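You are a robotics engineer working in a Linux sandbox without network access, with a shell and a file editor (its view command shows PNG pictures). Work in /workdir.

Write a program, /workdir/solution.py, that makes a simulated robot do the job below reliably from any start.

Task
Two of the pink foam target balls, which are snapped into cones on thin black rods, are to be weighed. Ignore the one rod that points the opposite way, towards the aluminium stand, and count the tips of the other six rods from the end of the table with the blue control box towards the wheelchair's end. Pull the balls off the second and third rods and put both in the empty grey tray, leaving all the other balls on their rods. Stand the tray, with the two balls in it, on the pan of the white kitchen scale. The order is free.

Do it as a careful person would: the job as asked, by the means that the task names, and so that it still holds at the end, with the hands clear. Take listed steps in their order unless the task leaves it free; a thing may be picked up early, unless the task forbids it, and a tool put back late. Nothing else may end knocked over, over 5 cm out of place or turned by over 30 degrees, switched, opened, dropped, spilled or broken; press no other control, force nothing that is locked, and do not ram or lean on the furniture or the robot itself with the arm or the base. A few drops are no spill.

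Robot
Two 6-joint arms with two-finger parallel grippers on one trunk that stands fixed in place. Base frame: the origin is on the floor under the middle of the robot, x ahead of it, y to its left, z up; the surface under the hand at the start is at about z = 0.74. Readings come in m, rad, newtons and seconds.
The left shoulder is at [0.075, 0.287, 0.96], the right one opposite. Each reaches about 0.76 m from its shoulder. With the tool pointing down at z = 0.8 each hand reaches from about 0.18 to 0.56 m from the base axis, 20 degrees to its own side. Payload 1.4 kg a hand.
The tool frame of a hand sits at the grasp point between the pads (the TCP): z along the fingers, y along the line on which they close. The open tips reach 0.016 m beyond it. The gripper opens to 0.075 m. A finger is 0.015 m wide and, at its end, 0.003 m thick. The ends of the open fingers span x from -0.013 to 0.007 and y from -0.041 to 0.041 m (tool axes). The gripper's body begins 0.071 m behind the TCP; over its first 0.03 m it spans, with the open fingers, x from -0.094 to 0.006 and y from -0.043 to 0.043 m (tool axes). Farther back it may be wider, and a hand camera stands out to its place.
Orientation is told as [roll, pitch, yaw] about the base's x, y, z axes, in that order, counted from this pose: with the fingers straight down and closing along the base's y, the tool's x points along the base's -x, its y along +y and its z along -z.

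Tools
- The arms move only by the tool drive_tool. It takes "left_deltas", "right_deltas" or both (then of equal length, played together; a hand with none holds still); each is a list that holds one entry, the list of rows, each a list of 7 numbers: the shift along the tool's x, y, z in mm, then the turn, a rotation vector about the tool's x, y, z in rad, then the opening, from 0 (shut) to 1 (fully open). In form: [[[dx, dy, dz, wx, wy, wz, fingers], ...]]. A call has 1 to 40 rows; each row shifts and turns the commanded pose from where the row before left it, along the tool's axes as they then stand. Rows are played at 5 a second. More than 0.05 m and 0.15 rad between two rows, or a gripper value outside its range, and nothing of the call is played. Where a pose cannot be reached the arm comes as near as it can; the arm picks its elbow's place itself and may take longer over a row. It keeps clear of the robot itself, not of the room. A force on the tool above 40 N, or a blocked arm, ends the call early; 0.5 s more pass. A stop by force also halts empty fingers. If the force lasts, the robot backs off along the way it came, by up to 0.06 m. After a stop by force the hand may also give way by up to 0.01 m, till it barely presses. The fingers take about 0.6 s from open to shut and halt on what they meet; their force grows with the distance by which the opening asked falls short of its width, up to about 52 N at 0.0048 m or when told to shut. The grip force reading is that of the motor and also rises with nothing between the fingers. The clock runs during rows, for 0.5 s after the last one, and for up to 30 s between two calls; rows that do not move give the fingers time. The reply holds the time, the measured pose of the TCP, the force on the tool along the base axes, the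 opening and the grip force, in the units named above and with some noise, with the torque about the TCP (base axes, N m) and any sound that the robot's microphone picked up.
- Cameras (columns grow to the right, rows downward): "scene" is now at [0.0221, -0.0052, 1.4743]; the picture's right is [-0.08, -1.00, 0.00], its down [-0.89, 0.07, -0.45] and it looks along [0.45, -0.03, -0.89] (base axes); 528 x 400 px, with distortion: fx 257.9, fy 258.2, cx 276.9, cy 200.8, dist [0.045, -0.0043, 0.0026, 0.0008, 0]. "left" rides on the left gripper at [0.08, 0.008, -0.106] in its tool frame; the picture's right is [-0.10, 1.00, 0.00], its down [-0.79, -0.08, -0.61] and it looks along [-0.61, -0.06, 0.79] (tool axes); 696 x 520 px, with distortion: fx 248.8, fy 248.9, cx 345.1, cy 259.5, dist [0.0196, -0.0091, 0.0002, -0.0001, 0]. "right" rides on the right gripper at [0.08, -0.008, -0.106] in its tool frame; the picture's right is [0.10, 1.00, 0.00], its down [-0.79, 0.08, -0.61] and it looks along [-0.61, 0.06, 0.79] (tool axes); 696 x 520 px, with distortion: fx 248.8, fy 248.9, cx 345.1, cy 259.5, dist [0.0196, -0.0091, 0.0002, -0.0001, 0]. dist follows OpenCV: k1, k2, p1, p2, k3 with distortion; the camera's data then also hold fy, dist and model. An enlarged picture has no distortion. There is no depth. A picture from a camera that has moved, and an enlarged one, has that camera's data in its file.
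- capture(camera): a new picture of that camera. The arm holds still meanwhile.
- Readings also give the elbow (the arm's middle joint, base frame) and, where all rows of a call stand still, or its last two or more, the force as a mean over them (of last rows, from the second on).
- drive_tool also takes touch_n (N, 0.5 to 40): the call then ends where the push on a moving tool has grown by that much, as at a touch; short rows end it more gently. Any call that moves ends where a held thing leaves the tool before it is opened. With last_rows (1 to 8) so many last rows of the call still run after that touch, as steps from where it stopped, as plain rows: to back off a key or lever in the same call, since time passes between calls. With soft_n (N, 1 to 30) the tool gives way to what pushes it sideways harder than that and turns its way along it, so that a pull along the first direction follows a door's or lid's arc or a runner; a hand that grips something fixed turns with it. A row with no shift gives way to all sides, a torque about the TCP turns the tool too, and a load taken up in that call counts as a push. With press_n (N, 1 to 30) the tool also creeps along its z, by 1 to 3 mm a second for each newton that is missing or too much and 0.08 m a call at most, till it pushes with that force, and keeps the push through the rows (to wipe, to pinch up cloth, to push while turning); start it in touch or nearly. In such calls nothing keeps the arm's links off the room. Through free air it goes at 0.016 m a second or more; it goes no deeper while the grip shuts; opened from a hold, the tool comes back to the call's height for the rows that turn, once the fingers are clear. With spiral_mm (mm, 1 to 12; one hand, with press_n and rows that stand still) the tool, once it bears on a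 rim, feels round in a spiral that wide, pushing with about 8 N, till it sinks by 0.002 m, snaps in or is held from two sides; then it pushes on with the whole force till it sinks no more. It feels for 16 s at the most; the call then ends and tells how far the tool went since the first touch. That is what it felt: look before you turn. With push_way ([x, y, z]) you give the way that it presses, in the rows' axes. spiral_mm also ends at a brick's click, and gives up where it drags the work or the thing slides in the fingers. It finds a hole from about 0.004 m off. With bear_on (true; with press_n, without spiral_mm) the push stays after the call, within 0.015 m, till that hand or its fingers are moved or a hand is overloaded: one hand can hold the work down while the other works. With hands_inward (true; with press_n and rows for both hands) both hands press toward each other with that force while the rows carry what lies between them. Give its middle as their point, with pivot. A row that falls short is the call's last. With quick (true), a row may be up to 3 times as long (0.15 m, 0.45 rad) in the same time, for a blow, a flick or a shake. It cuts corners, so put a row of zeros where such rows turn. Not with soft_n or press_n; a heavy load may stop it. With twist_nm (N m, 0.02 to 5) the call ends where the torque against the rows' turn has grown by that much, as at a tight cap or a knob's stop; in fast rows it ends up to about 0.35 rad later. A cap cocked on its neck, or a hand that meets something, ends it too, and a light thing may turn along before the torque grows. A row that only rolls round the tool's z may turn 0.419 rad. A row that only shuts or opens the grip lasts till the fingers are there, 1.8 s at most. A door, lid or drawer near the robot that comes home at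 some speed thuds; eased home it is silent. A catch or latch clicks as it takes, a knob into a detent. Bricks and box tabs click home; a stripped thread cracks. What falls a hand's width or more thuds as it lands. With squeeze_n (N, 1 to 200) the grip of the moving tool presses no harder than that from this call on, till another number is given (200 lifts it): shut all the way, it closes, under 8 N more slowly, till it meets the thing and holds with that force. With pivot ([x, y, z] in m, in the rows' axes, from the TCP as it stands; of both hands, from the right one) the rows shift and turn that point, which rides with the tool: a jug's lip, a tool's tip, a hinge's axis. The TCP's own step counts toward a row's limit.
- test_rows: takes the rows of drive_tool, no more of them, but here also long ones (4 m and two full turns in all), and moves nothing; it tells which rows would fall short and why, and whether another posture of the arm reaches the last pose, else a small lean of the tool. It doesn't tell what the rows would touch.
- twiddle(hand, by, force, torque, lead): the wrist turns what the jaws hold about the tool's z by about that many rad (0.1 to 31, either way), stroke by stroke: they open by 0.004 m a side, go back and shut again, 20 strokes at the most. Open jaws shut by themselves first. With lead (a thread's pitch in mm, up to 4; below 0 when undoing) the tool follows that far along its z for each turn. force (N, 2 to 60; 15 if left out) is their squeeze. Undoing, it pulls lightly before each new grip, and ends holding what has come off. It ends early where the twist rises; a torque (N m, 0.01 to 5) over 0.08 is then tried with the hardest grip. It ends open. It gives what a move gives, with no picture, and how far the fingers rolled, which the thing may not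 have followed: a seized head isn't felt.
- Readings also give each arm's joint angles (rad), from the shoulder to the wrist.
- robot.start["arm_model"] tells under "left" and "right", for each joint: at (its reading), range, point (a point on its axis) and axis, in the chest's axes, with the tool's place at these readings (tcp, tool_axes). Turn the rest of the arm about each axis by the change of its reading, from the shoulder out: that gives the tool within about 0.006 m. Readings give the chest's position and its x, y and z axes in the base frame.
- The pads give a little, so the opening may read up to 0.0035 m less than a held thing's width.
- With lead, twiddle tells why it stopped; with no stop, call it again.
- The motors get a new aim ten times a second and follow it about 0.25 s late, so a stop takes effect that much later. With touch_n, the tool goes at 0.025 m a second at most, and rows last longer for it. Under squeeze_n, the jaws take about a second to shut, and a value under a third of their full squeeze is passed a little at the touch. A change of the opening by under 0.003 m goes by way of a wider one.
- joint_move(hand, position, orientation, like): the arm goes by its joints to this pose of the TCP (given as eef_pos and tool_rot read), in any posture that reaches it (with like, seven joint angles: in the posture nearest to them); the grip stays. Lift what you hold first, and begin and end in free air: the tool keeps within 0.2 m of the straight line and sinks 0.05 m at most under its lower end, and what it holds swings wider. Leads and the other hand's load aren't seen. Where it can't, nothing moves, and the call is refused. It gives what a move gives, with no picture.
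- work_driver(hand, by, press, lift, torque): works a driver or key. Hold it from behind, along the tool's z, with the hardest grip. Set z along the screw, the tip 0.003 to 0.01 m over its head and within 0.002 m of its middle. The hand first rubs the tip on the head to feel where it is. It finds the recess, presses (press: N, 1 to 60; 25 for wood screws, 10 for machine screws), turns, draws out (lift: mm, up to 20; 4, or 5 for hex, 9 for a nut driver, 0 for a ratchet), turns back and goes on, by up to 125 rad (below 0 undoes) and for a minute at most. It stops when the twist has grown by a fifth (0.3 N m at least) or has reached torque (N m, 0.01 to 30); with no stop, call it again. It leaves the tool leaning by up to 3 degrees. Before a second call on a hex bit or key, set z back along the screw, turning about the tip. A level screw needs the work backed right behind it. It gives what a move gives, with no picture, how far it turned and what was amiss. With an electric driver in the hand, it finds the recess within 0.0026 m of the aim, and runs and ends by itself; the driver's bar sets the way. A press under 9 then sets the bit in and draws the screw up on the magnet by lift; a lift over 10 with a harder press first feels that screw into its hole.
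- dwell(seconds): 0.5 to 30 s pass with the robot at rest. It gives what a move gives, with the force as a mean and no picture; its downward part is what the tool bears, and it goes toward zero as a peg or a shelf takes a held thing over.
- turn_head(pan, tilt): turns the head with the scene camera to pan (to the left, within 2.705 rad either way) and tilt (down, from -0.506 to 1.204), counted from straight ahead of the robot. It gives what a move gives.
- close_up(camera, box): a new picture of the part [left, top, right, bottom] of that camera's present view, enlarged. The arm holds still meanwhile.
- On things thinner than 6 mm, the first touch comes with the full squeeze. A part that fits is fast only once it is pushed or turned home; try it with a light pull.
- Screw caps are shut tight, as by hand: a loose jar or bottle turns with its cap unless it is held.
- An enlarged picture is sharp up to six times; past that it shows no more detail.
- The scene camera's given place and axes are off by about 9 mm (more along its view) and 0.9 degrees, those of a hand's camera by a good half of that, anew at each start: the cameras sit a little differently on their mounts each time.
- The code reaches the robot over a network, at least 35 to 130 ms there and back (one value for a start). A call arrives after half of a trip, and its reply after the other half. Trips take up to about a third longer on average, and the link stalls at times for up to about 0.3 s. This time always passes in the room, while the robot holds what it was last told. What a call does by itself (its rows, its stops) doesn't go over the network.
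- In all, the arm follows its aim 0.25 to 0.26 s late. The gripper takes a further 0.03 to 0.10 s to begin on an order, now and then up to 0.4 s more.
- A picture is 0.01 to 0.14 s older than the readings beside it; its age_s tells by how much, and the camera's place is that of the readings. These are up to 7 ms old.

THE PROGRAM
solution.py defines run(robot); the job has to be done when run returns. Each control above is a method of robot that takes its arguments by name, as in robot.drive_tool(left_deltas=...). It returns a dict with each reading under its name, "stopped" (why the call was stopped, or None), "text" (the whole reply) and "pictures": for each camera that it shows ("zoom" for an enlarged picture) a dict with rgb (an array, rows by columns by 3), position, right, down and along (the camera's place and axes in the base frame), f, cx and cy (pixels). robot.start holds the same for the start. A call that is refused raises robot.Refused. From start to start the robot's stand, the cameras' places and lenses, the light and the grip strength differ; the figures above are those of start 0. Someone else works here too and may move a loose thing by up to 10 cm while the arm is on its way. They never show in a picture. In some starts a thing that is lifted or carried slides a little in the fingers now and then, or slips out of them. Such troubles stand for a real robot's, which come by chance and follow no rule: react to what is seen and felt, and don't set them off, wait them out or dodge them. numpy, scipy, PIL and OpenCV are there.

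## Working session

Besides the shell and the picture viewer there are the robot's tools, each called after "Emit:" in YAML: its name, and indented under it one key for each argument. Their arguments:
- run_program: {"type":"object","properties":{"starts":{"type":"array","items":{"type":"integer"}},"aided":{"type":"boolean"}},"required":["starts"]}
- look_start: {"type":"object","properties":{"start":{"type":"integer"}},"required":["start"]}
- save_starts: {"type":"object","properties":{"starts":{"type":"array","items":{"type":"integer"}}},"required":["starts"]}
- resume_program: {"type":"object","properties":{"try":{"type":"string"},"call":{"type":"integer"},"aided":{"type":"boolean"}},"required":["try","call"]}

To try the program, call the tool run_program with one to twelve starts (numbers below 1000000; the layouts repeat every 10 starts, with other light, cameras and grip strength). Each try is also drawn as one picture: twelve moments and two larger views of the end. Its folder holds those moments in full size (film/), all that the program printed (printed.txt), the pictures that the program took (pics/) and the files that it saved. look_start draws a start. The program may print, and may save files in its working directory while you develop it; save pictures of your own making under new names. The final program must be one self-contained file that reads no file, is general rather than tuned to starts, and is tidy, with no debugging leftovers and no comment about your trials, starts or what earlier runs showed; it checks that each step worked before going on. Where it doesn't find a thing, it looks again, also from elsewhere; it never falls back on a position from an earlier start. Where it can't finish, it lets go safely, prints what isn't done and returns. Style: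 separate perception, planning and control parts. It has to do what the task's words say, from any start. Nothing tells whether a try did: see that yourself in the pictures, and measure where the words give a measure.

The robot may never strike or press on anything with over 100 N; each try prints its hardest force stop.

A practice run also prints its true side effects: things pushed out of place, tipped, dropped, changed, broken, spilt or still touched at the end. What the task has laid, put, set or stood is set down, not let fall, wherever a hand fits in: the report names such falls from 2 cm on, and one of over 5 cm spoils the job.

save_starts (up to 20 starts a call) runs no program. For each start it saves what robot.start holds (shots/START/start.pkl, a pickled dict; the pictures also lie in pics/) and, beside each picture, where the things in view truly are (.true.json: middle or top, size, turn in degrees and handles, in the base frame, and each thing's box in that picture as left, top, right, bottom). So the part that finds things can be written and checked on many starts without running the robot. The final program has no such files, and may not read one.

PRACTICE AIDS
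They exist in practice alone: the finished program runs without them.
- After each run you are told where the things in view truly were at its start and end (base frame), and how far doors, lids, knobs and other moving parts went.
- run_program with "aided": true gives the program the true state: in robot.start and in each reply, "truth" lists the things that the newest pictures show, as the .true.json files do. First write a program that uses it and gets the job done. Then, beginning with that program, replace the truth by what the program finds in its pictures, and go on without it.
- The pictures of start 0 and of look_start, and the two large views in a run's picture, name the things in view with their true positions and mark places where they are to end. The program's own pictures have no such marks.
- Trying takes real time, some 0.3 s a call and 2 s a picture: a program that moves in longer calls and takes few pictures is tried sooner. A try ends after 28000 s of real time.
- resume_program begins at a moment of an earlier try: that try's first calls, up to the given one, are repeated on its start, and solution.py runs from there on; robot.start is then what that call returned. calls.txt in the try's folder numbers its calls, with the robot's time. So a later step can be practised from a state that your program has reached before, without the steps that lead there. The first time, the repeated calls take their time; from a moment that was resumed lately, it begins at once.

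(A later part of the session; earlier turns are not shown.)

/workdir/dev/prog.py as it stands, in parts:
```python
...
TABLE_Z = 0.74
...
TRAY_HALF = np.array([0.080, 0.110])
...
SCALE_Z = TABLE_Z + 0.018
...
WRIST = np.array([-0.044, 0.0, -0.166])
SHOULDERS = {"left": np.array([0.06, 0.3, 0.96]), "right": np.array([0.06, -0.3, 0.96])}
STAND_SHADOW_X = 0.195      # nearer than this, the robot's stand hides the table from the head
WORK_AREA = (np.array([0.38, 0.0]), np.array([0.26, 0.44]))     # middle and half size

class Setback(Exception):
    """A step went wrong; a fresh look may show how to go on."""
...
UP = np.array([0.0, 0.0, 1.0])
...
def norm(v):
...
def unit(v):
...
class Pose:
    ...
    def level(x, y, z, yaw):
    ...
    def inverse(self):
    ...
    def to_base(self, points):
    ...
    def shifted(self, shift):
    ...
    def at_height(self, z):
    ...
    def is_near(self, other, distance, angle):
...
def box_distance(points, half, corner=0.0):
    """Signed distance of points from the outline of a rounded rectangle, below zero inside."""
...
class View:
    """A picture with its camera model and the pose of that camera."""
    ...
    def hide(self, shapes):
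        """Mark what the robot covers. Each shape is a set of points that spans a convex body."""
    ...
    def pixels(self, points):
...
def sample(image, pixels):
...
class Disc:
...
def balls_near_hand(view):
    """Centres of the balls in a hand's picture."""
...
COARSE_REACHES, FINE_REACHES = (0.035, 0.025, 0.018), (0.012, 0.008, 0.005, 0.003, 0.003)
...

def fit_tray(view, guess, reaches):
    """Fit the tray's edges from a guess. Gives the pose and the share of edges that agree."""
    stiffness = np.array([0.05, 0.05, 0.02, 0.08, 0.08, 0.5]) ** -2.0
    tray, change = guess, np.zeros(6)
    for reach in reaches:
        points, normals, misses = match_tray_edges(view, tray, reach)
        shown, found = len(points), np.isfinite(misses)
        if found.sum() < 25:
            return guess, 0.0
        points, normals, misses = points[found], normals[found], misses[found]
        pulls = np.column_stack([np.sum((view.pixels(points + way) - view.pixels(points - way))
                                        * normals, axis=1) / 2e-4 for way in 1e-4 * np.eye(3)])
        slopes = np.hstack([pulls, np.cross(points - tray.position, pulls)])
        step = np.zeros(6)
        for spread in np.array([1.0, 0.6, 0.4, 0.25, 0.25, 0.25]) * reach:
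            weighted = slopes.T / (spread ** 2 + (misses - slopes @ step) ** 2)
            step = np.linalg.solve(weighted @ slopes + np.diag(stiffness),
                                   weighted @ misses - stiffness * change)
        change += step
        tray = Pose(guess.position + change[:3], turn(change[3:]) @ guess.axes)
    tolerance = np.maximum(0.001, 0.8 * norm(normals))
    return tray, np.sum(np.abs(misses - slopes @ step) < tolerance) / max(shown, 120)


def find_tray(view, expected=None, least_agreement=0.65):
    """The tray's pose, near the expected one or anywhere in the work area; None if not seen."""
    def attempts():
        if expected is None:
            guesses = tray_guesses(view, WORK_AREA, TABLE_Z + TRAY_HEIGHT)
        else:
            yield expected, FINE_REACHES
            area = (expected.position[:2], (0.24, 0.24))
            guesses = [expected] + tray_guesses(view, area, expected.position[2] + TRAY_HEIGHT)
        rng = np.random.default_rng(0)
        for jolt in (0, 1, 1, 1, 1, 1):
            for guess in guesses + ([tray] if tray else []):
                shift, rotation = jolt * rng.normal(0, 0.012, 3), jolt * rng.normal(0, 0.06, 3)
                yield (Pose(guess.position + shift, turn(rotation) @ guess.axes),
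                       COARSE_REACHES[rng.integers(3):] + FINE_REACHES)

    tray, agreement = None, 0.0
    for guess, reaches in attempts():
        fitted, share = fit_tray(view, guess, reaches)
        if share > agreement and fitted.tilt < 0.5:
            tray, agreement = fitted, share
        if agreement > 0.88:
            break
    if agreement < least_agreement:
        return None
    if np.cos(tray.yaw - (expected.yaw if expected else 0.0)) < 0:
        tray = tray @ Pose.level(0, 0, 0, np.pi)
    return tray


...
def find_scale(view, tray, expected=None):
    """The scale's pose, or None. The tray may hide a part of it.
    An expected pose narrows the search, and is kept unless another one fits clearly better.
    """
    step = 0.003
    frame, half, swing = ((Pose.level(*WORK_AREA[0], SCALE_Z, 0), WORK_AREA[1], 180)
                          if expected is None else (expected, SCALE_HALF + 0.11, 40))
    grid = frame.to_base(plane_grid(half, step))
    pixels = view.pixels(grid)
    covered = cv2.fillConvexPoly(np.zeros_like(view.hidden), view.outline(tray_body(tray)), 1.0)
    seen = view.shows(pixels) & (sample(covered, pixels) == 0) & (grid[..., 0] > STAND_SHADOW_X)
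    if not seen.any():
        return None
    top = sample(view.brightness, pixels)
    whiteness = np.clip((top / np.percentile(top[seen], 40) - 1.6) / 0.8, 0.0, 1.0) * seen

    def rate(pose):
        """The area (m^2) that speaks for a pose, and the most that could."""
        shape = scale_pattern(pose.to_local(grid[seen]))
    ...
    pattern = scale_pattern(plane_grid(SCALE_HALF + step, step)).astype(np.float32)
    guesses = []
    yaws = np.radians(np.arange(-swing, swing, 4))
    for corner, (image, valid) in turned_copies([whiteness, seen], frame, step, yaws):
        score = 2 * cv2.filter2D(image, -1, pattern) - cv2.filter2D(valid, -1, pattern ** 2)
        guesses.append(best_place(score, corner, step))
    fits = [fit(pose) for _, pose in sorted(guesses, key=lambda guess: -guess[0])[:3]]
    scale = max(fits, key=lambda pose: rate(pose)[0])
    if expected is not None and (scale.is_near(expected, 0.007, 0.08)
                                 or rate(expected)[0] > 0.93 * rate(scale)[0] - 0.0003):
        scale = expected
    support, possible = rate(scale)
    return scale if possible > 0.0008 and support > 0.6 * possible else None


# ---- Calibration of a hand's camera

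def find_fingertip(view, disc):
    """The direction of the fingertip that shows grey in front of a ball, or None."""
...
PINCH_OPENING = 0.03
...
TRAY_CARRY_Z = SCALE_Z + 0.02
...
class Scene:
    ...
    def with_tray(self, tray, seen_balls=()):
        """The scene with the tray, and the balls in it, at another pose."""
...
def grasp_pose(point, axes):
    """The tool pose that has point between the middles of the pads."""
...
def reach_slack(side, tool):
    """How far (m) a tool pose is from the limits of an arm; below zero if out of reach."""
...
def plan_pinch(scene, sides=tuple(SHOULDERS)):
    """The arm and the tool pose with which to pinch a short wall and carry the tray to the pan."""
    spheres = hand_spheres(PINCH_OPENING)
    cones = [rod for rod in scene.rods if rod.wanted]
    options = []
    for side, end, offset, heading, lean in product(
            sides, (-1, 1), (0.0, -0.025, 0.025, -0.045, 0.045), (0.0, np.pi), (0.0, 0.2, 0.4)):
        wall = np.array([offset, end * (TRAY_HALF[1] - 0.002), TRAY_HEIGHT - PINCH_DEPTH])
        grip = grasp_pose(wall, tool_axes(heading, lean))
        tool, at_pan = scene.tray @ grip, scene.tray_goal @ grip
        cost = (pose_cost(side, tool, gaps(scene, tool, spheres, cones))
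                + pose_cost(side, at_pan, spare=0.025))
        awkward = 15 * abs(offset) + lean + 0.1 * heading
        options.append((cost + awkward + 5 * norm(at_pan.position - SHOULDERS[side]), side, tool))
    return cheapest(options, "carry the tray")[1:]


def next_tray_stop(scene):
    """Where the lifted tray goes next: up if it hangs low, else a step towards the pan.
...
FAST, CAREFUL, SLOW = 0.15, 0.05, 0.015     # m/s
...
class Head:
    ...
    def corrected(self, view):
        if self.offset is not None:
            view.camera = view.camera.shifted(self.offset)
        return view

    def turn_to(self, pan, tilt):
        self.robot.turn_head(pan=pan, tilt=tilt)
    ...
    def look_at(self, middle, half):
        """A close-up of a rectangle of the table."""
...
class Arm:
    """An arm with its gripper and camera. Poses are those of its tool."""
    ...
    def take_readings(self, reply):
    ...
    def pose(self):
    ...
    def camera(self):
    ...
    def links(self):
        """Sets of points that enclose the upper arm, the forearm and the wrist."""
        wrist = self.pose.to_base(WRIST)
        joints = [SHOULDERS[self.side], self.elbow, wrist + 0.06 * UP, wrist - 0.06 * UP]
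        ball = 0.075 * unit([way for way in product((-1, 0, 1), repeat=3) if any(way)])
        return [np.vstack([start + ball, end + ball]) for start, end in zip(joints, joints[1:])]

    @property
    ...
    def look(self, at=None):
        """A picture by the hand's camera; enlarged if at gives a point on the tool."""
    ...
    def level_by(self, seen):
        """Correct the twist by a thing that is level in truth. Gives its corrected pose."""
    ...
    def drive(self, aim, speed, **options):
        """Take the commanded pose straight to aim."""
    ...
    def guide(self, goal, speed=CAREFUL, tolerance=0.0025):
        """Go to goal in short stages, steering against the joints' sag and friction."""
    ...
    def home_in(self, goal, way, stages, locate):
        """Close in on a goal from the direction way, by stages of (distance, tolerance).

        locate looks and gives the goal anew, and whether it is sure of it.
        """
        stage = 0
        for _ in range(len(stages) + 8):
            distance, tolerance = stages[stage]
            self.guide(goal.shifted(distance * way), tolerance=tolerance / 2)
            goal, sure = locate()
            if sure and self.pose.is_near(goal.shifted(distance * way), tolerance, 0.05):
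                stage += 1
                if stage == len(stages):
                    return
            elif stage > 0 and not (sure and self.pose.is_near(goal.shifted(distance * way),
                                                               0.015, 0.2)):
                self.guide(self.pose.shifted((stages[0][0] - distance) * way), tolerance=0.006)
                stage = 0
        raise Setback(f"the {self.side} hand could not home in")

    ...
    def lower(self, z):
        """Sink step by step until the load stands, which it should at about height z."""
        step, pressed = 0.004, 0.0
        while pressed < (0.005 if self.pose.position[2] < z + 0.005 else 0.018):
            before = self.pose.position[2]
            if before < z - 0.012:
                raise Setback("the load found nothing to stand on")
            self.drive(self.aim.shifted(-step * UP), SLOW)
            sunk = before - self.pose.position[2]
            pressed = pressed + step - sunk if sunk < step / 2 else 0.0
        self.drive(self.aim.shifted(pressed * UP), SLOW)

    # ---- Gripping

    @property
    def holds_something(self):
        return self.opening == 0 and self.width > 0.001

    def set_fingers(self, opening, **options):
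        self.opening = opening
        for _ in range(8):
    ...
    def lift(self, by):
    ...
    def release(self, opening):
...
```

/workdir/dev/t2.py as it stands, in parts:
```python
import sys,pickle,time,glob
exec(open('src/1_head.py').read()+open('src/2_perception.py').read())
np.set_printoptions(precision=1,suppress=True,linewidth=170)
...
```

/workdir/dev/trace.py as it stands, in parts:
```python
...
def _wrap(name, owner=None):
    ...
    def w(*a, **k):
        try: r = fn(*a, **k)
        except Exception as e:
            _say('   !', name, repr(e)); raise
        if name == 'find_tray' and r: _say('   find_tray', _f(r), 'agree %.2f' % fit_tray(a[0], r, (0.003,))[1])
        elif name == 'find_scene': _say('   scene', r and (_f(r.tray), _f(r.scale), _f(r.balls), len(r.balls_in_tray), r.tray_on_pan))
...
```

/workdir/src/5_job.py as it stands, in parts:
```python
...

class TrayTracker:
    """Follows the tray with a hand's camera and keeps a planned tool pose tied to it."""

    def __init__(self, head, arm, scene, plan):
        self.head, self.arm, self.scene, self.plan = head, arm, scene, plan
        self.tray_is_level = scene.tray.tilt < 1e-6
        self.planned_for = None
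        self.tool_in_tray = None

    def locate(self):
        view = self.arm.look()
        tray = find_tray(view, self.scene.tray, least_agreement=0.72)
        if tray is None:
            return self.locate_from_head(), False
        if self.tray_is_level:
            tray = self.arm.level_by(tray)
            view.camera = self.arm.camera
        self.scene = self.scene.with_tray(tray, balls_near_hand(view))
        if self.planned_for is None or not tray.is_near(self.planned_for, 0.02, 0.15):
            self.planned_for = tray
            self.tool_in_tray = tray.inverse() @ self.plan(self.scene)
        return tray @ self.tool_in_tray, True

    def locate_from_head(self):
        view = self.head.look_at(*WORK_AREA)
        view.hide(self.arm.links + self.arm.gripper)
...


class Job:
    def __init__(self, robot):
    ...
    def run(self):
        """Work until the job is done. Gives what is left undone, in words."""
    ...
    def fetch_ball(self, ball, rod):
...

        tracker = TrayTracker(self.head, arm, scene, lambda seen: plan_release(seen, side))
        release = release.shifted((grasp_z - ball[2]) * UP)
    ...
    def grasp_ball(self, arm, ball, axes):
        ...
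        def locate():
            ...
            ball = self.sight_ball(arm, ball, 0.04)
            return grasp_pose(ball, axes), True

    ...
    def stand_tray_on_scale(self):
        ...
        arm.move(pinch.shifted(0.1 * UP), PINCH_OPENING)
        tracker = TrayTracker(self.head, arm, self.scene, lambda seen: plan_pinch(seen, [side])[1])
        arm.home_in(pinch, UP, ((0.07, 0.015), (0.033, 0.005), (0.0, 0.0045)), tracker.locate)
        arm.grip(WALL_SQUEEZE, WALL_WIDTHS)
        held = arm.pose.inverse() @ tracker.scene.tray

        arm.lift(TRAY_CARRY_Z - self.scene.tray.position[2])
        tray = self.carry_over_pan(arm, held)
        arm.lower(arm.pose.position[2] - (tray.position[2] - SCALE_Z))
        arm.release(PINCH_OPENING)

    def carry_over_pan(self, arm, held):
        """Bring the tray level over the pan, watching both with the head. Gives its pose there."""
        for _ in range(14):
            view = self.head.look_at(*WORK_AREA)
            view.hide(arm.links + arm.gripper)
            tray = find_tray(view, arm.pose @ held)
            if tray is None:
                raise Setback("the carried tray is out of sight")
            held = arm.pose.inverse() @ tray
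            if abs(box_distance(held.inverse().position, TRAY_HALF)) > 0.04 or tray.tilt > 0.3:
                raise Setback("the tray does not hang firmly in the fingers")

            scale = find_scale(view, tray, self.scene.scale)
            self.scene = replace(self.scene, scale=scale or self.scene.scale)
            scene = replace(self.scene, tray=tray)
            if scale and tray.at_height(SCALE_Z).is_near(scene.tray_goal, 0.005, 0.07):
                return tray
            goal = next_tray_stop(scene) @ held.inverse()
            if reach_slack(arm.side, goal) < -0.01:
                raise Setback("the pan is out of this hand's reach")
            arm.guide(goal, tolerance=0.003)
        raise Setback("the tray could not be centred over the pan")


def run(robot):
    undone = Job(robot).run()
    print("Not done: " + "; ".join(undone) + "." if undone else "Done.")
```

```bash
cd /workdir && cat > dev/t15.py <<'E'
import sys,pickle
sys.path.insert(0,'dev')
from prog import *
np.set_printoptions(precision=1,suppress=True,linewidth=170)
ims=[]
for d,i in eval(sys.argv[1]):
    log=pickle.load(open(f'runs/{d}/log.pkl','rb'))
    class R: start=log[0][2]
    z=[o for n,k,o in log if n=='close_up' and k['camera']=='scene'][0]; v0=View(z['pictures']['zoom']); t0=find_tray(v0); s=t0.position-v0.camera.position; off=s*(TABLE_Z-t0.position[2])/s[2]
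    view=View(log[i][2]['pictures']['zoom']); view.camera=view.camera.shifted(off)
    last=[x[2] for x in log[:i] if 'left_eef_pos' in x[2]][-1]; arms=[Arm(R,s) for s in SHOULDERS]; [a.take_readings(last) for a in arms]
    arm=min(arms,key=lambda a:a.pose.position[2]); view.hide(arm.links+arm.gripper)
    k=2; im=np.ascontiguousarray(log[i][2]['pictures']['zoom']['rgb'][:,:,::-1]).copy(); im[view.hidden>0,0]=200
    im=cv2.resize(im,None,fx=k,fy=k,interpolation=cv2.INTER_CUBIC)
    ims.append(im[:700,:900])
cv2.imwrite('dev/m.png',np.vstack([np.hstack(ims[:2]),np.hstack(ims[2:])]))
E
grep -n -B14 -A3 "out of sight" runs/009_start13/say.txt | cut -c1-170 | head -40
```

```text
122-   pull None
123-   plan_release [235.1 -77.1 776.7] rpy [ 0.  -8.6 55.1]
124-#85 t=84.3 r [ 523.7 -149.2  814.3] rot [ -0.2 -30.5  14.8] F [-0.1  0.6 -2.4] w 29.3 g 21.9  
125-#86 t=85.1 r [ 526.5 -147.9  818.8] rot [ -0.2 -30.6  14.8] F [-3.  -0.2 -1.5] w 29.3 g 22.0  
126-   lift None
127-#87 t=87.0 r [ 472.1 -133.3  822.3] rot [ -1.7 -26.8  22.9] F [ 6.2  1.7 -1.5] w 29.3 g 21.5  
128-#88 t=89.0 r [ 412.7 -119.1  821.7] rot [ -2.1 -22.3  31.4] F [ 5.5  3.2 -2.1] w 29.3 g 21.8  
129-#89 t=91.0 r [ 353.  -102.9  822.3] rot [ -2.2 -17.7  39.9] F [ 4.5  2.1 -1.7] w 29.3 g 21.7  
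130-#90 t=92.9 r [296.  -90.  822.9] rot [ -1.5 -13.5  47.6] F [-0.5 -0.2  0.8] w 29.3 g 22.1  
131-#91 t=94.9 r [236.4 -77.1 819.6] rot [-0.2 -8.6 55.2] F [ 0.7 -1.1  0.9] w 29.4 g 22.0  
132-#92 capture right [('foam ball', (0.24, -0.078, 0.817), 0, 0), ('foam ball', (0.252, -0.078, 0.774), 0, 0)]
133-   find_tray None
134-#93 close_up scene 
135-   find_tray None
136:   ! home_in Setback('the tray is out of sight')
137:   ! fetch_ball Setback('the tray is out of sight')
138-#94 t=96.8 r [236.4 -77.1 819.6] rot [-0.2 -8.6 55.2] F [ 1.1  0.7 -0.5] w 29.3 g 21.5  
139-#95 t=97.5 r [236.4 -77.1 819.6] rot [-0.2 -8.6 55.2] F [ 1.1  0.4 -1.7] w 29.3 g 21.2  
140-#96 t=99.3 r [286.5 -92.2 822. ] rot [ -1.1 -12.2  47.8] F [-3.5 -2.   1.7] w 29.3 g 21.2  
```

```bash
cd /workdir && python dev/t15.py "[('009_start10',155),('009_start10',201),('009_start10',288),('009_start13',93)]"; ls runs/009_start13/pics | grep -i "_right.png" | tr '\n' ' '
```

```text
000_right.png 070_right.png 074_right.png 078_right.png 083_right.png 085_right.png 087_right.png 089_right.png 108_right.png 151_right.png 154_right.png 157_right.png 159_right.png 175_right.png 177_right.png 180_right.png 
```

View /workdir/dev/m.png

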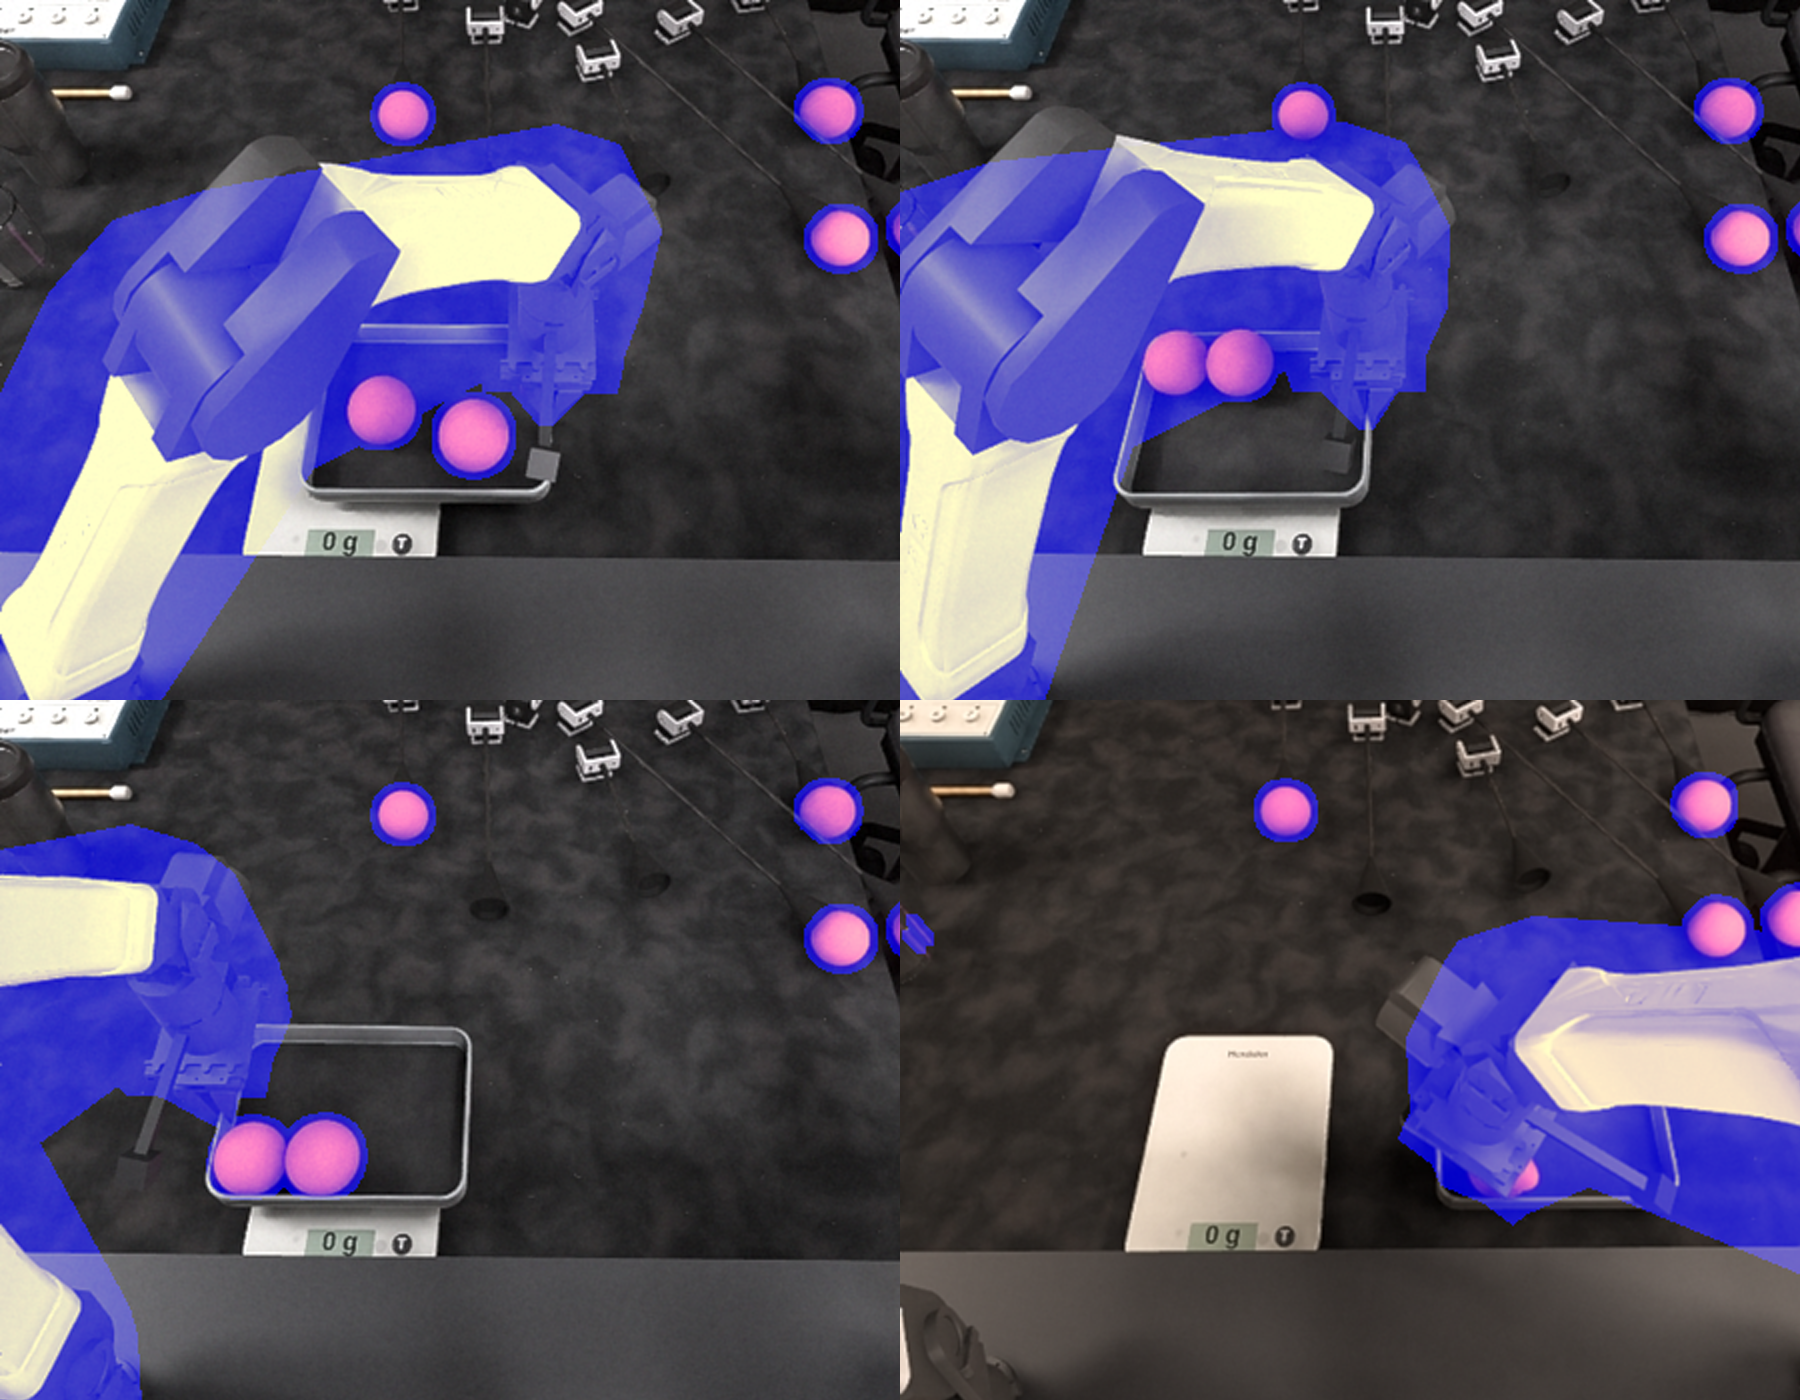

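```bash
cd /workdir && python - <<'E'
import pickle,cv2,numpy as np
log=pickle.load(open('runs/009_start13/log.pkl','rb'))
ids=[i for i,(n,k,o) in enumerate(log) if n=='capture' and k['camera']!='scene' and i>40][:1]+[92]
ims=[((np.asarray(log[i][2]['pictures'][log[i][1]['camera']]['rgb'])/255)**.55*255).astype(np.uint8)[:,:,::-1] for i in ids]
cv2.imwrite('dev/m.png',np.hstack(ims)); print(ids)
E
sed -n '/INJECT/,/fetch_ball/p' runs/009_start13/say.txt | sed -n '/lift/,/fetch_ball/p' | head -30 | cut -c1-150
```

```text
[44, 92]
   lift None
#40 t=39.0 l [465.6  -5.5 819.6] rot [  1.  -30.8 -11.5] F [ 0.5 -1.3 -1.3] w 27.4 g 23.2  
#41 t=40.8 l [433.4 -55.4 831.9] rot [  0.9 -29.3 -27.2] F [ 0.3 -1.   0.1] w 27.4 g 23.0  
#42 t=42.5 l [396.1 -99.5 822.3] rot [  1.  -25.6 -41.9] F [-5.8  7.6  0. ] w 27.4 g 23.4  
#43 t=44.3 l [ 362.  -143.1  820.3] rot [  0.3 -23.1 -56.8] F [-4.   5.8 -0.9] w 27.4 g 22.9  
#44 capture left [('foam ball', (0.367, -0.133, 0.819), 0, 0), ('foam ball', (0.7, -0.363, 0.774), 0, 0)]
   find_tray [ 293.4 -146.4  743.4] yaw 0.9 tilt 3.8 agree 0.98
   plan_release [292.1 -98.7 779.3] rpy [  0.   -8.6 -62.1]
#45 t=46.1 l [ 327.9 -122.8  812.4] rot [ -1.  -16.5 -59.2] F [ 5.1 -7.5 -1.9] w 27.4 g 22.9  
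#46 t=47.7 l [292.9 -97.3 820.1] rot [ -2.4 -11.1 -61. ] F [ 3.4 -6.3 -0.8] w 27.4 g 23.4  
#47 capture left [('foam ball', (0.3, -0.087, 0.82), 0, 0)]
   find_tray [ 293.  -138.9  741.7] yaw 0.8 tilt 0.2 agree 0.99
#48 t=49.4 l [291.4 -99.  789.2] rot [ -2.5 -12.4 -61.3] F [ 3.3 -4.2  0.2] w 27.4 g 23.4  
#49 t=50.2 l [291.8 -98.8 784.5] rot [ -2.5 -12.3 -61.1] F [ 1.  -1.8  0.8] w 27.4 g 22.9  
#50 t=50.9 l [290.1 -96.1 777.8] rot [ -2.5 -11.5 -61.1] F [0.5 0.7 0.7] w 27.4 g 23.5  
#51 capture left [('foam ball', (0.297, -0.086, 0.779), 0, 0)]
   find_tray [ 293.  -138.8  740.6] yaw 0.9 tilt 0.1 agree 0.96
   home_in None
#52 t=52.0 l [289.8 -95.9 776.6] rot [ -2.5 -11.4 -61.1] F [-1.2  3.6  1.4] w 72.2 g 0.0  
   release None
   fetch_ball None
   lift None
#87 t=87.0 r [ 472.1 -133.3  822.3] rot [ -1.7 -26.8  22.9] F [ 6.2  1.7 -1.5] w 29.3 g 21.5  
#88 t=89.0 r [ 412.7 -119.1  821.7] rot [ -2.1 -22.3  31.4] F [ 5.5  3.2 -2.1] w 29.3 g 21.8  
#89 t=91.0 r [ 353.  -102.9  822.3] rot [ -2.2 -17.7  39.9] F [ 4.5  2.1 -1.7] w 29.3 g 21.7  
#90 t=92.9 r [296.  -90.  822.9] rot [ -1.5 -13.5  47.6] F [-0.5 -0.2  0.8] w 29.3 g 22.1  
#91 t=94.9 r [236.4 -77.1 819.6] rot [-0.2 -8.6 55.2] F [ 0.7 -1.1  0.9] w 29.4 g 22.0  
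#92 capture right [('foam ball', (0.24, -0.078, 0.817), 0, 0), ('foam ball', (0.252, -0.078, 0.774), 0, 0)]
   find_tray None
#93 close_up scene 
```

View /workdir/dev/m.png

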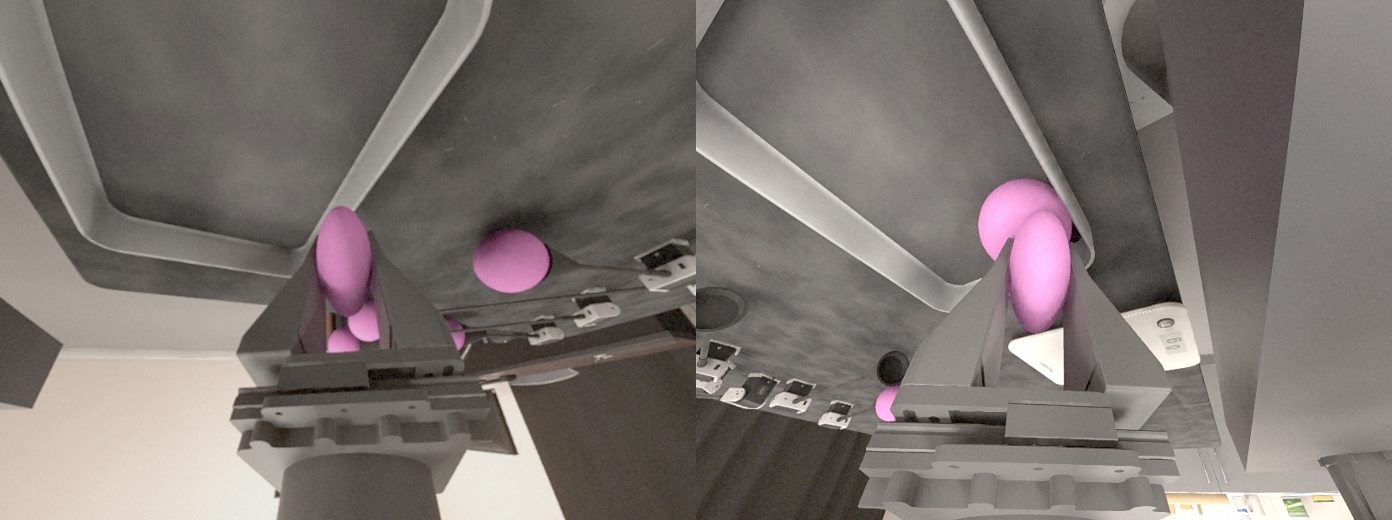

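```bash
cd /workdir && cat > dev/ed.py <<'E'
def edit(p,*pairs):
    s=open(p).read()
    for a,b in pairs:
        assert s.count(a)==1,(p,a,s.count(a))
        s=s.replace(a,b)
    open(p,'w').write(s)
def between(p,a,b,new):
    s=open(p).read(); i=s.index(a); j=s.index(b,i) if b else len(s)
    open(p,'w').write(s[:i]+new+s[j:])
E
python - <<'E'
import sys; sys.path.insert(0,'dev')
from ed import *
edit('src/2_perception.py',
('''def fit_tray(view, guess, reaches):
    """Fit the tray's edges from a guess. Gives the pose and the share of edges that agree."""
    stiffness = np.array([0.05, 0.05, 0.02, 0.08, 0.08, 0.5]) ** -2.0
''','''def fit_tray(view, guess, reaches, keep_plane):
    """Fit the tray's edges from a guess. Gives the pose and the share of edges that agree."""
    height_doubt, tilt_doubt = (1e-6, 1e-5) if keep_plane else (0.02, 0.08)
    stiffness = np.array([0.05, 0.05, height_doubt, tilt_doubt, tilt_doubt, 0.5]) ** -2.0
'''),
('''def find_tray(view, expected=None, least_agreement=0.65):
    """The tray's pose, near the expected one or anywhere in the work area; None if not seen."""
''','''def find_tray(view, expected=None, keep_plane=False):
    """The tray's pose, near the expected one or anywhere in the work area; None if not seen.

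    With keep_plane, the expected height and tilt are taken as known.
    """
'''),
('''        else:
            yield expected, FINE_REACHES
''','''        elif keep_plane:
            yield from ((expected, COARSE_REACHES[skip:] + FINE_REACHES) for skip in (3, 2, 1))
            return
        else:
            yield expected, FINE_REACHES
'''),
('fit_tray(view, guess, reaches)\n        if share','fit_tray(view, guess, reaches, keep_plane)\n        if share'),
('''    if agreement < least_agreement:
''','''    as_expected = tray and expected and tray.is_near(expected, 0.015, 0.1)
    if agreement < (0.55 if as_expected else 0.72):
'''),
(' & (sample(covered, pixels) == 0) & (grid[..., 0] > STAND_SHADOW_X)',' & (sample(covered, pixels) == 0)'),
('''    if expected is not None and (scale.is_near(expected, 0.007, 0.08)
                                 or rate(expected)[0] > 0.93 * rate(scale)[0] - 0.0003):
        scale = expected
    support, possible = rate(scale)
    return scale if possible > 0.0008 and support > 0.6 * possible else None
''','''    support, possible = rate(scale)
    if expected is not None:
        kept_support, kept_possible = rate(expected) + [0.0003, 0.0]
        if kept_support > 0.93 * support or scale.is_near(expected, 0.007, 0.08):
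            return expected if kept_support > 0.6 * kept_possible else None
    return scale if possible > 0.0012 and support > 0.6 * possible else None
'''))
edit('src/1_head.py',('STAND_SHADOW_X = 0.195      # nearer than this, the robot\'s stand hides the table from the head\n',
'''STAND_SHADOW = np.array(list(product((0.05, 0.195), (-0.5, 0.5), [SCALE_Z])))   # in the head's view
'''))
edit('src/3_planning.py',('''        awkward = 15 * abs(offset) + lean + 0.1 * heading
        options.append((cost + awkward + 5 * norm(at_pan.position - SHOULDERS[side]), side, tool))
''','''        stretch = norm(at_pan.position - SHOULDERS[side])
        hides_tray = (tool.position[1] - scene.tray.position[1]) * SHOULDERS[side][1] < 0
        awkward = 15 * abs(offset) + lean + 0.1 * heading + 5 * stretch + 2 * hides_tray
        options.append((cost + awkward, side, tool))
'''))
edit('src/4_control.py',
('''            view.camera = view.camera.shifted(self.offset)
        return view
''','''            view.camera = view.camera.shifted(self.offset)
        view.hide([STAND_SHADOW])
        return view
'''),
('''        """Sets of points that enclose the upper arm, the forearm and the wrist."""
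        wrist = self.pose.to_base(WRIST)
        joints = [SHOULDERS[self.side], self.elbow, wrist + 0.06 * UP, wrist - 0.06 * UP]
        ball = 0.075 * unit([way for way in product((-1, 0, 1), repeat=3) if any(way)])
        return [np.vstack([start + ball, end + ball]) for start, end in zip(joints, joints[1:])]
''','''        """Sets of points that enclose the upper arm, the forearm, the wrist and the camera."""
        wrist = self.pose.to_base(WRIST)
        forearm_end = wrist + 0.06 * UP
        parts = ((SHOULDERS[self.side], self.elbow, 0.075), (self.elbow, forearm_end, 0.075),
                 (forearm_end, wrist - 0.06 * UP, 0.075), (wrist, self.camera.position, 0.028))
        ways = unit([way for way in product((-1, 0, 1), repeat=3) if any(way)])
        return [np.vstack([start + radius * ways, end + radius * ways])
                for start, end, radius in parts]
'''))
between('src/4_control.py','        locate looks and gives the goal anew','        raise Setback(f"the {self.side} hand could not home in")','''        locate looks and gives the goal anew.
        """
        stage = 0
        for _ in range(len(stages) + 8):
            distance, tolerance = stages[stage]
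            self.guide(goal.shifted(distance * way), tolerance=tolerance / 2)
            goal = locate()
            if self.pose.is_near(goal.shifted(distance * way), tolerance, 0.05):
                stage += 1
                if stage == len(stages):
                    return
            elif stage > 0 and not self.pose.is_near(goal.shifted(distance * way), 0.015, 0.2):
                self.guide(self.pose.shifted((stages[0][0] - distance) * way), tolerance=0.006)
                stage = 0
''')
between('src/4_control.py','        step, pressed = 0.004, 0.0\n','    # ---- Gripping','''        step, pressed = 0.004, 0.0
        while self.pose.position[2] > z - 0.015:
            before = self.pose.position[2]
            self.drive(self.aim.shifted(-step * UP), SLOW)
            sunk = before - self.pose.position[2]
            pressed = pressed + step - sunk if sunk < 0.8 * step else 0.0
            if sunk < step / 2 and pressed > (0.005 if before < z + 0.006 else 0.018):
                self.drive(self.aim.shifted(pressed * UP), SLOW)
                return
        raise Setback("the load found nothing to stand on")

''')
between('src/5_job.py','class TrayTracker','class Job','''class TrayTracker:
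    """Follows the tray with a hand's camera and keeps a planned tool pose tied to it."""

    def __init__(self, arm, scene, plan):
        self.arm, self.scene, self.plan = arm, scene, plan
        self.tray_is_level = scene.tray.tilt < 1e-6
        self.planned_for = None
        self.tool_in_tray = None

    def locate(self):
        view = self.arm.look()
        tray = find_tray(view, self.scene.tray)
        if tray is None:
            raise Setback("the tray is not where it was seen")
        if self.tray_is_level:
            tray = self.arm.level_by(tray)
            view.camera = self.arm.camera
        self.scene = self.scene.with_tray(tray, balls_near_hand(view))
        if self.planned_for is None or not tray.is_near(self.planned_for, 0.02, 0.15):
            self.planned_for = tray
            self.tool_in_tray = tray.inverse() @ self.plan(self.scene)
        return tray @ self.tool_in_tray


''')
between('src/5_job.py','        held = arm.pose.inverse() @ tracker.scene.tray\n','def run(robot)','''        held = arm.pose.inverse() @ tracker.scene.tray
        to_head = self.scene.tray.position - tracker.scene.tray.position

        arm.lift(TRAY_CARRY_Z - self.scene.tray.position[2])
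        tray = self.carry_over_pan(arm, held, to_head)
        arm.lower(arm.pose.position[2] - (tray.position[2] - SCALE_Z))
        arm.release(PINCH_OPENING)

    def carry_over_pan(self, arm, held, to_head):
        """Bring the tray level over the pan. Gives its pose there.

        The hand's camera tells how the tray hangs in the fingers, the head where it is against
        the scale. to_head is the shift from where the hand sees a thing to where the head does.
        """
        if norm(to_head) > 0.05:
            to_head = to_head * UP
        for _ in range(14):
            hanging = find_tray(arm.look(), arm.pose @ held)
            if hanging is None:
                raise Setback("the tray does not show in the hand")
            held = arm.pose.inverse() @ hanging
            if abs(box_distance(held.inverse().position, TRAY_HALF)) > 0.012 or hanging.tilt > 0.3:
                raise Setback("the tray has slid in the fingers")

            view = self.head.look_at(*WORK_AREA)
            view.hide(arm.links + arm.gripper)
            reckoned = hanging.shifted(to_head)
            tray = find_tray(view, reckoned, keep_plane=True) or reckoned
            to_head = tray.position - hanging.position
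            scale = find_scale(view, tray, self.scene.scale)
            self.scene = replace(self.scene, scale=scale or self.scene.scale)
            scene = replace(self.scene, tray=tray)
            if scale and tray.at_height(SCALE_Z).is_near(scene.tray_goal, 0.005, 0.07):
                return tray

            stop = next_tray_stop(scene)
            goal = Pose.level(*(stop.position - to_head), hanging.yaw + stop.yaw - tray.yaw)
            if reach_slack(arm.side, goal @ held.inverse()) < -0.01:
                raise Setback("the pan is out of this hand's reach")
            arm.guide(goal @ held.inverse(), tolerance=0.003)
        raise Setback("the tray could not be centred over the pan")


''')
edit('src/5_job.py',('TrayTracker(self.head, arm, scene,','TrayTracker(arm, scene,'),('TrayTracker(self.head, arm, self.scene,','TrayTracker(arm, self.scene,'),('return grasp_pose(ball, axes), True','return grasp_pose(ball, axes)'))
edit('dev/trace.py',("fit_tray(a[0], r, (0.003,))","fit_tray(a[0], r, (0.003,), k.get('keep_plane', False))"))
E
python dev/build.py trace && python dev/lint.py
cat > dev/t16.py <<'E'
import sys,pickle,glob
sys.path.insert(0,'dev')
from prog import *
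np.set_printoptions(precision=1,suppress=True,linewidth=170)
for d in sorted(sum((glob.glob(f'runs/{r}_start*') for r in sys.argv[1:]),[])):
    log=pickle.load(open(d+'/log.pkl','rb'))
    z=[o for n,k,o in log if n=='close_up' and k['camera']=='scene']; z=z[2] if '007' in d else z[0]
    v=View(z['pictures']['zoom']); t0=find_tray(v); s=t0.position-v.camera.position; off=s*(TABLE_Z-t0.position[2])/s[2]; v.camera=v.camera.shifted(off)
    xs=np.arange(0.12,0.215,0.001); out=[]
    for y in (-0.3,-0.15,0.0,0.35):
        g=np.stack(np.meshgrid(xs,y+np.linspace(-.04,.04,30),[SCALE_Z],indexing='ij'),-1)[:,:,0]; p=sample(v.log_brightness,v.pixels(g)).mean(1)
        out.append(xs[np.argmax(np.abs(np.gradient(p)))]*1e3)
    print(d,off*1e3,np.array(out))
E
python dev/t16.py 007 009
```

```text
unused set()
undefined set()
long [] lines 1404
runs/007_start3 [-0.4  0.2  1.1] [192. 189. 186. 178.]
runs/007_start4 [  9.6  -4.  -22.6] [188. 186. 185. 183.]
runs/007_start5 [  8.8  -2.1 -24.6] [184. 184. 184. 186.]
runs/007_start6 [ 3.  -1.3 -8.2] [193. 193. 193. 193.]
runs/007_start7 [  4.7  -1.7 -11.3] [179. 180. 181. 184.]
runs/007_start8 [  5.3  -1.4 -14.6] [185. 186. 187. 187.]
runs/009_start10 [-4.1  2.1 11.6] [180. 181. 183. 186.]
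runs/009_start12 [-2.7  0.7  7.3] [201. 199. 197. 194.]
runs/009_start13 [  4.8  -2.  -13.2] [190. 189. 188. 186.]
runs/009_start14 [-0.   0.   0.1] [184. 183. 183. 181.]
```

```bash
cd /workdir && ls && wc -l src/*.py && cat src/1_head.py
```

```text
dev
pics
runs
shots
solution.py
src
start0
view
  160 src/1_head.py
  492 src/2_perception.py
  224 src/3_planning.py
  269 src/4_control.py
  259 src/5_job.py
 1404 total
"""Pull the balls off the second and third rods, put them in the tray, stand the tray on the scale.

The job runs in rounds. Each round surveys the table with the head camera, picks the next open
step and carries it out under the guidance of a hand camera. A step that goes wrong is given up
safely, and the next survey shows what is left to do.

Parts: geometry, perception (pictures to poses), planning (poses to grips), control (the arms
and the head) and the job itself. Lengths are in m, angles in rad.
"""
from dataclasses import dataclass, replace
from itertools import product

import cv2
import numpy as np
from scipy.ndimage import gaussian_filter1d, map_coordinates
from scipy.optimize import least_squares
from scipy.spatial.transform import Rotation

# The things. A tray's frame lies under its middle with y along its long side; the scale's
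# frame lies in the middle of its top with x pointing away from the display.
TABLE_Z = 0.74
BALL_RADIUS = 0.0305
BALL_Z = TABLE_Z + 0.032
ROD_COUNT = 6
WANTED_RODS = (2, 3)
TRAY_HALF = np.array([0.080, 0.110])
TRAY_HEIGHT = 0.035
TRAY_FLOOR = 0.0046
TRAY_OUTER_FACE = ((0.0, TRAY_HEIGHT), (0.001, 0.0))        # (inset, height) of rim and foot
TRAY_INNER_FACE = ((0.0032, TRAY_HEIGHT), (0.0056, TRAY_FLOOR))
TRAY_CORNER = 0.0206
SCALE_HALF = np.array([0.110, 0.085])
SCALE_Z = TABLE_Z + 0.018
SCALE_CORNER = 0.018
SCALE_PAN = np.array([0.020, 0.0, 0.0])
SCALE_DISPLAY = (np.array([-0.086, 0.0]), np.array([0.012, 0.030]))
SCALE_BUTTON = (np.array([-0.086, -0.055]), 0.009)

# The robot. Points on a hand are given in its tool frame.
FULL_OPENING = 0.075
PAD_MIDDLE = np.array([-0.003, 0.0, 0.0])
FINGERTIPS = np.array([[0.007, -0.039, 0.016], [0.007, 0.039, 0.016]])
WRIST = np.array([-0.044, 0.0, -0.166])
SHOULDERS = {"left": np.array([0.06, 0.3, 0.96]), "right": np.array([0.06, -0.3, 0.96])}
STAND_SHADOW = np.array(list(product((0.05, 0.195), (-0.5, 0.5), [SCALE_Z])))   # in the head's view
WORK_AREA = (np.array([0.38, 0.0]), np.array([0.26, 0.44]))     # middle and half size


class Setback(Exception):
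    """A step went wrong; a fresh look may show how to go on."""


# ======================================================================================
# Geometry
# ======================================================================================

UP = np.array([0.0, 0.0, 1.0])
FINGERS_DOWN = np.diag([-1.0, 1.0, -1.0])


def norm(v):
    return np.linalg.norm(v, axis=-1)


def unit(v):
    return np.asarray(v) / norm(v)[..., None]


def wrap(angle, period=2 * np.pi):
    return (angle + period / 2) % period - period / 2


def turn(rotation_vector):
    return Rotation.from_rotvec(rotation_vector).as_matrix()


def turn_between(axes, other):
    """The rotation vector, in the base frame, that takes axes to other."""
    return Rotation.from_matrix(other @ axes.T).as_rotvec()


def level_direction(heading):
    return np.array([np.cos(heading), np.sin(heading), 0.0])


def tool_axes(heading=0.0, lean=0.0):
    """Fingers down, their tips leant by lean towards heading, closing across that heading."""
    return Rotation.from_euler("yz", [-lean, heading]).as_matrix() @ FINGERS_DOWN


@dataclass(frozen=True)
class Pose:
    position: np.ndarray
    axes: np.ndarray

    @staticmethod
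    def level(x, y, z, yaw):
        return Pose(np.array([x, y, z]), turn(UP * yaw))

    def __matmul__(self, other):
        return Pose(self.to_base(other.position), self.axes @ other.axes)

    def inverse(self):
        return Pose(-self.position @ self.axes, self.axes.T)

    def to_base(self, points):
        return self.position + np.asarray(points) @ self.axes.T

    def to_local(self, points):
        return (np.asarray(points) - self.position) @ self.axes

    def shifted(self, shift):
        return Pose(self.position + shift, self.axes)

    def at_height(self, z):
        return Pose(np.append(self.position[:2], z), self.axes)

    def towards(self, other, share):
        return Pose(self.position + share * (other.position - self.position),
                    turn(share * turn_between(self.axes, other.axes)) @ self.axes)

    def is_near(self, other, distance, angle):
        return (norm(self.position - other.position) < distance
                and norm(turn_between(self.axes, other.axes)) < angle)

    @property
    def yaw(self):
        return np.arctan2(self.axes[1, 0], self.axes[0, 0])

    @property
    def tilt(self):
        return np.arccos(min(1.0, self.axes[2, 2]))


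def box_distance(points, half, corner=0.0):
    """Signed distance of points from the outline of a rounded rectangle, below zero inside."""
    beyond = np.abs(points[..., :2]) - (half - corner)
    return norm(np.maximum(beyond, 0.0)) + np.minimum(beyond.max(axis=-1), 0.0) - corner


def box_outline(half, corner, spacing=0.005):
    """Points round a rounded rectangle in the plane z = 0, and their outward normals."""
    core = np.append(half - corner, 0.0)
    arc = np.linspace(0, np.pi / 2, int(corner * np.pi / 2 / spacing) + 2)[1:-1]
    corners = core * np.array([[1, -1, 0], [1, 1, 0], [-1, 1, 0], [-1, -1, 0]])
    points, normals = [], []
    for side in range(4):
        start, end = corners[side], corners[(side + 1) % 4]
        for share in np.linspace(0, 1, int(norm(end - start) / spacing) + 1):
            points.append(start + share * (end - start))
            normals.append(level_direction(side * np.pi / 2))
        for angle in arc:
            points.append(end)
            normals.append(level_direction(side * np.pi / 2 + angle))
    return np.array(points) + corner * np.array(normals), np.array(normals)


TRAY_OUTLINE, TRAY_NORMALS = box_outline(TRAY_HALF, TRAY_CORNER)
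```

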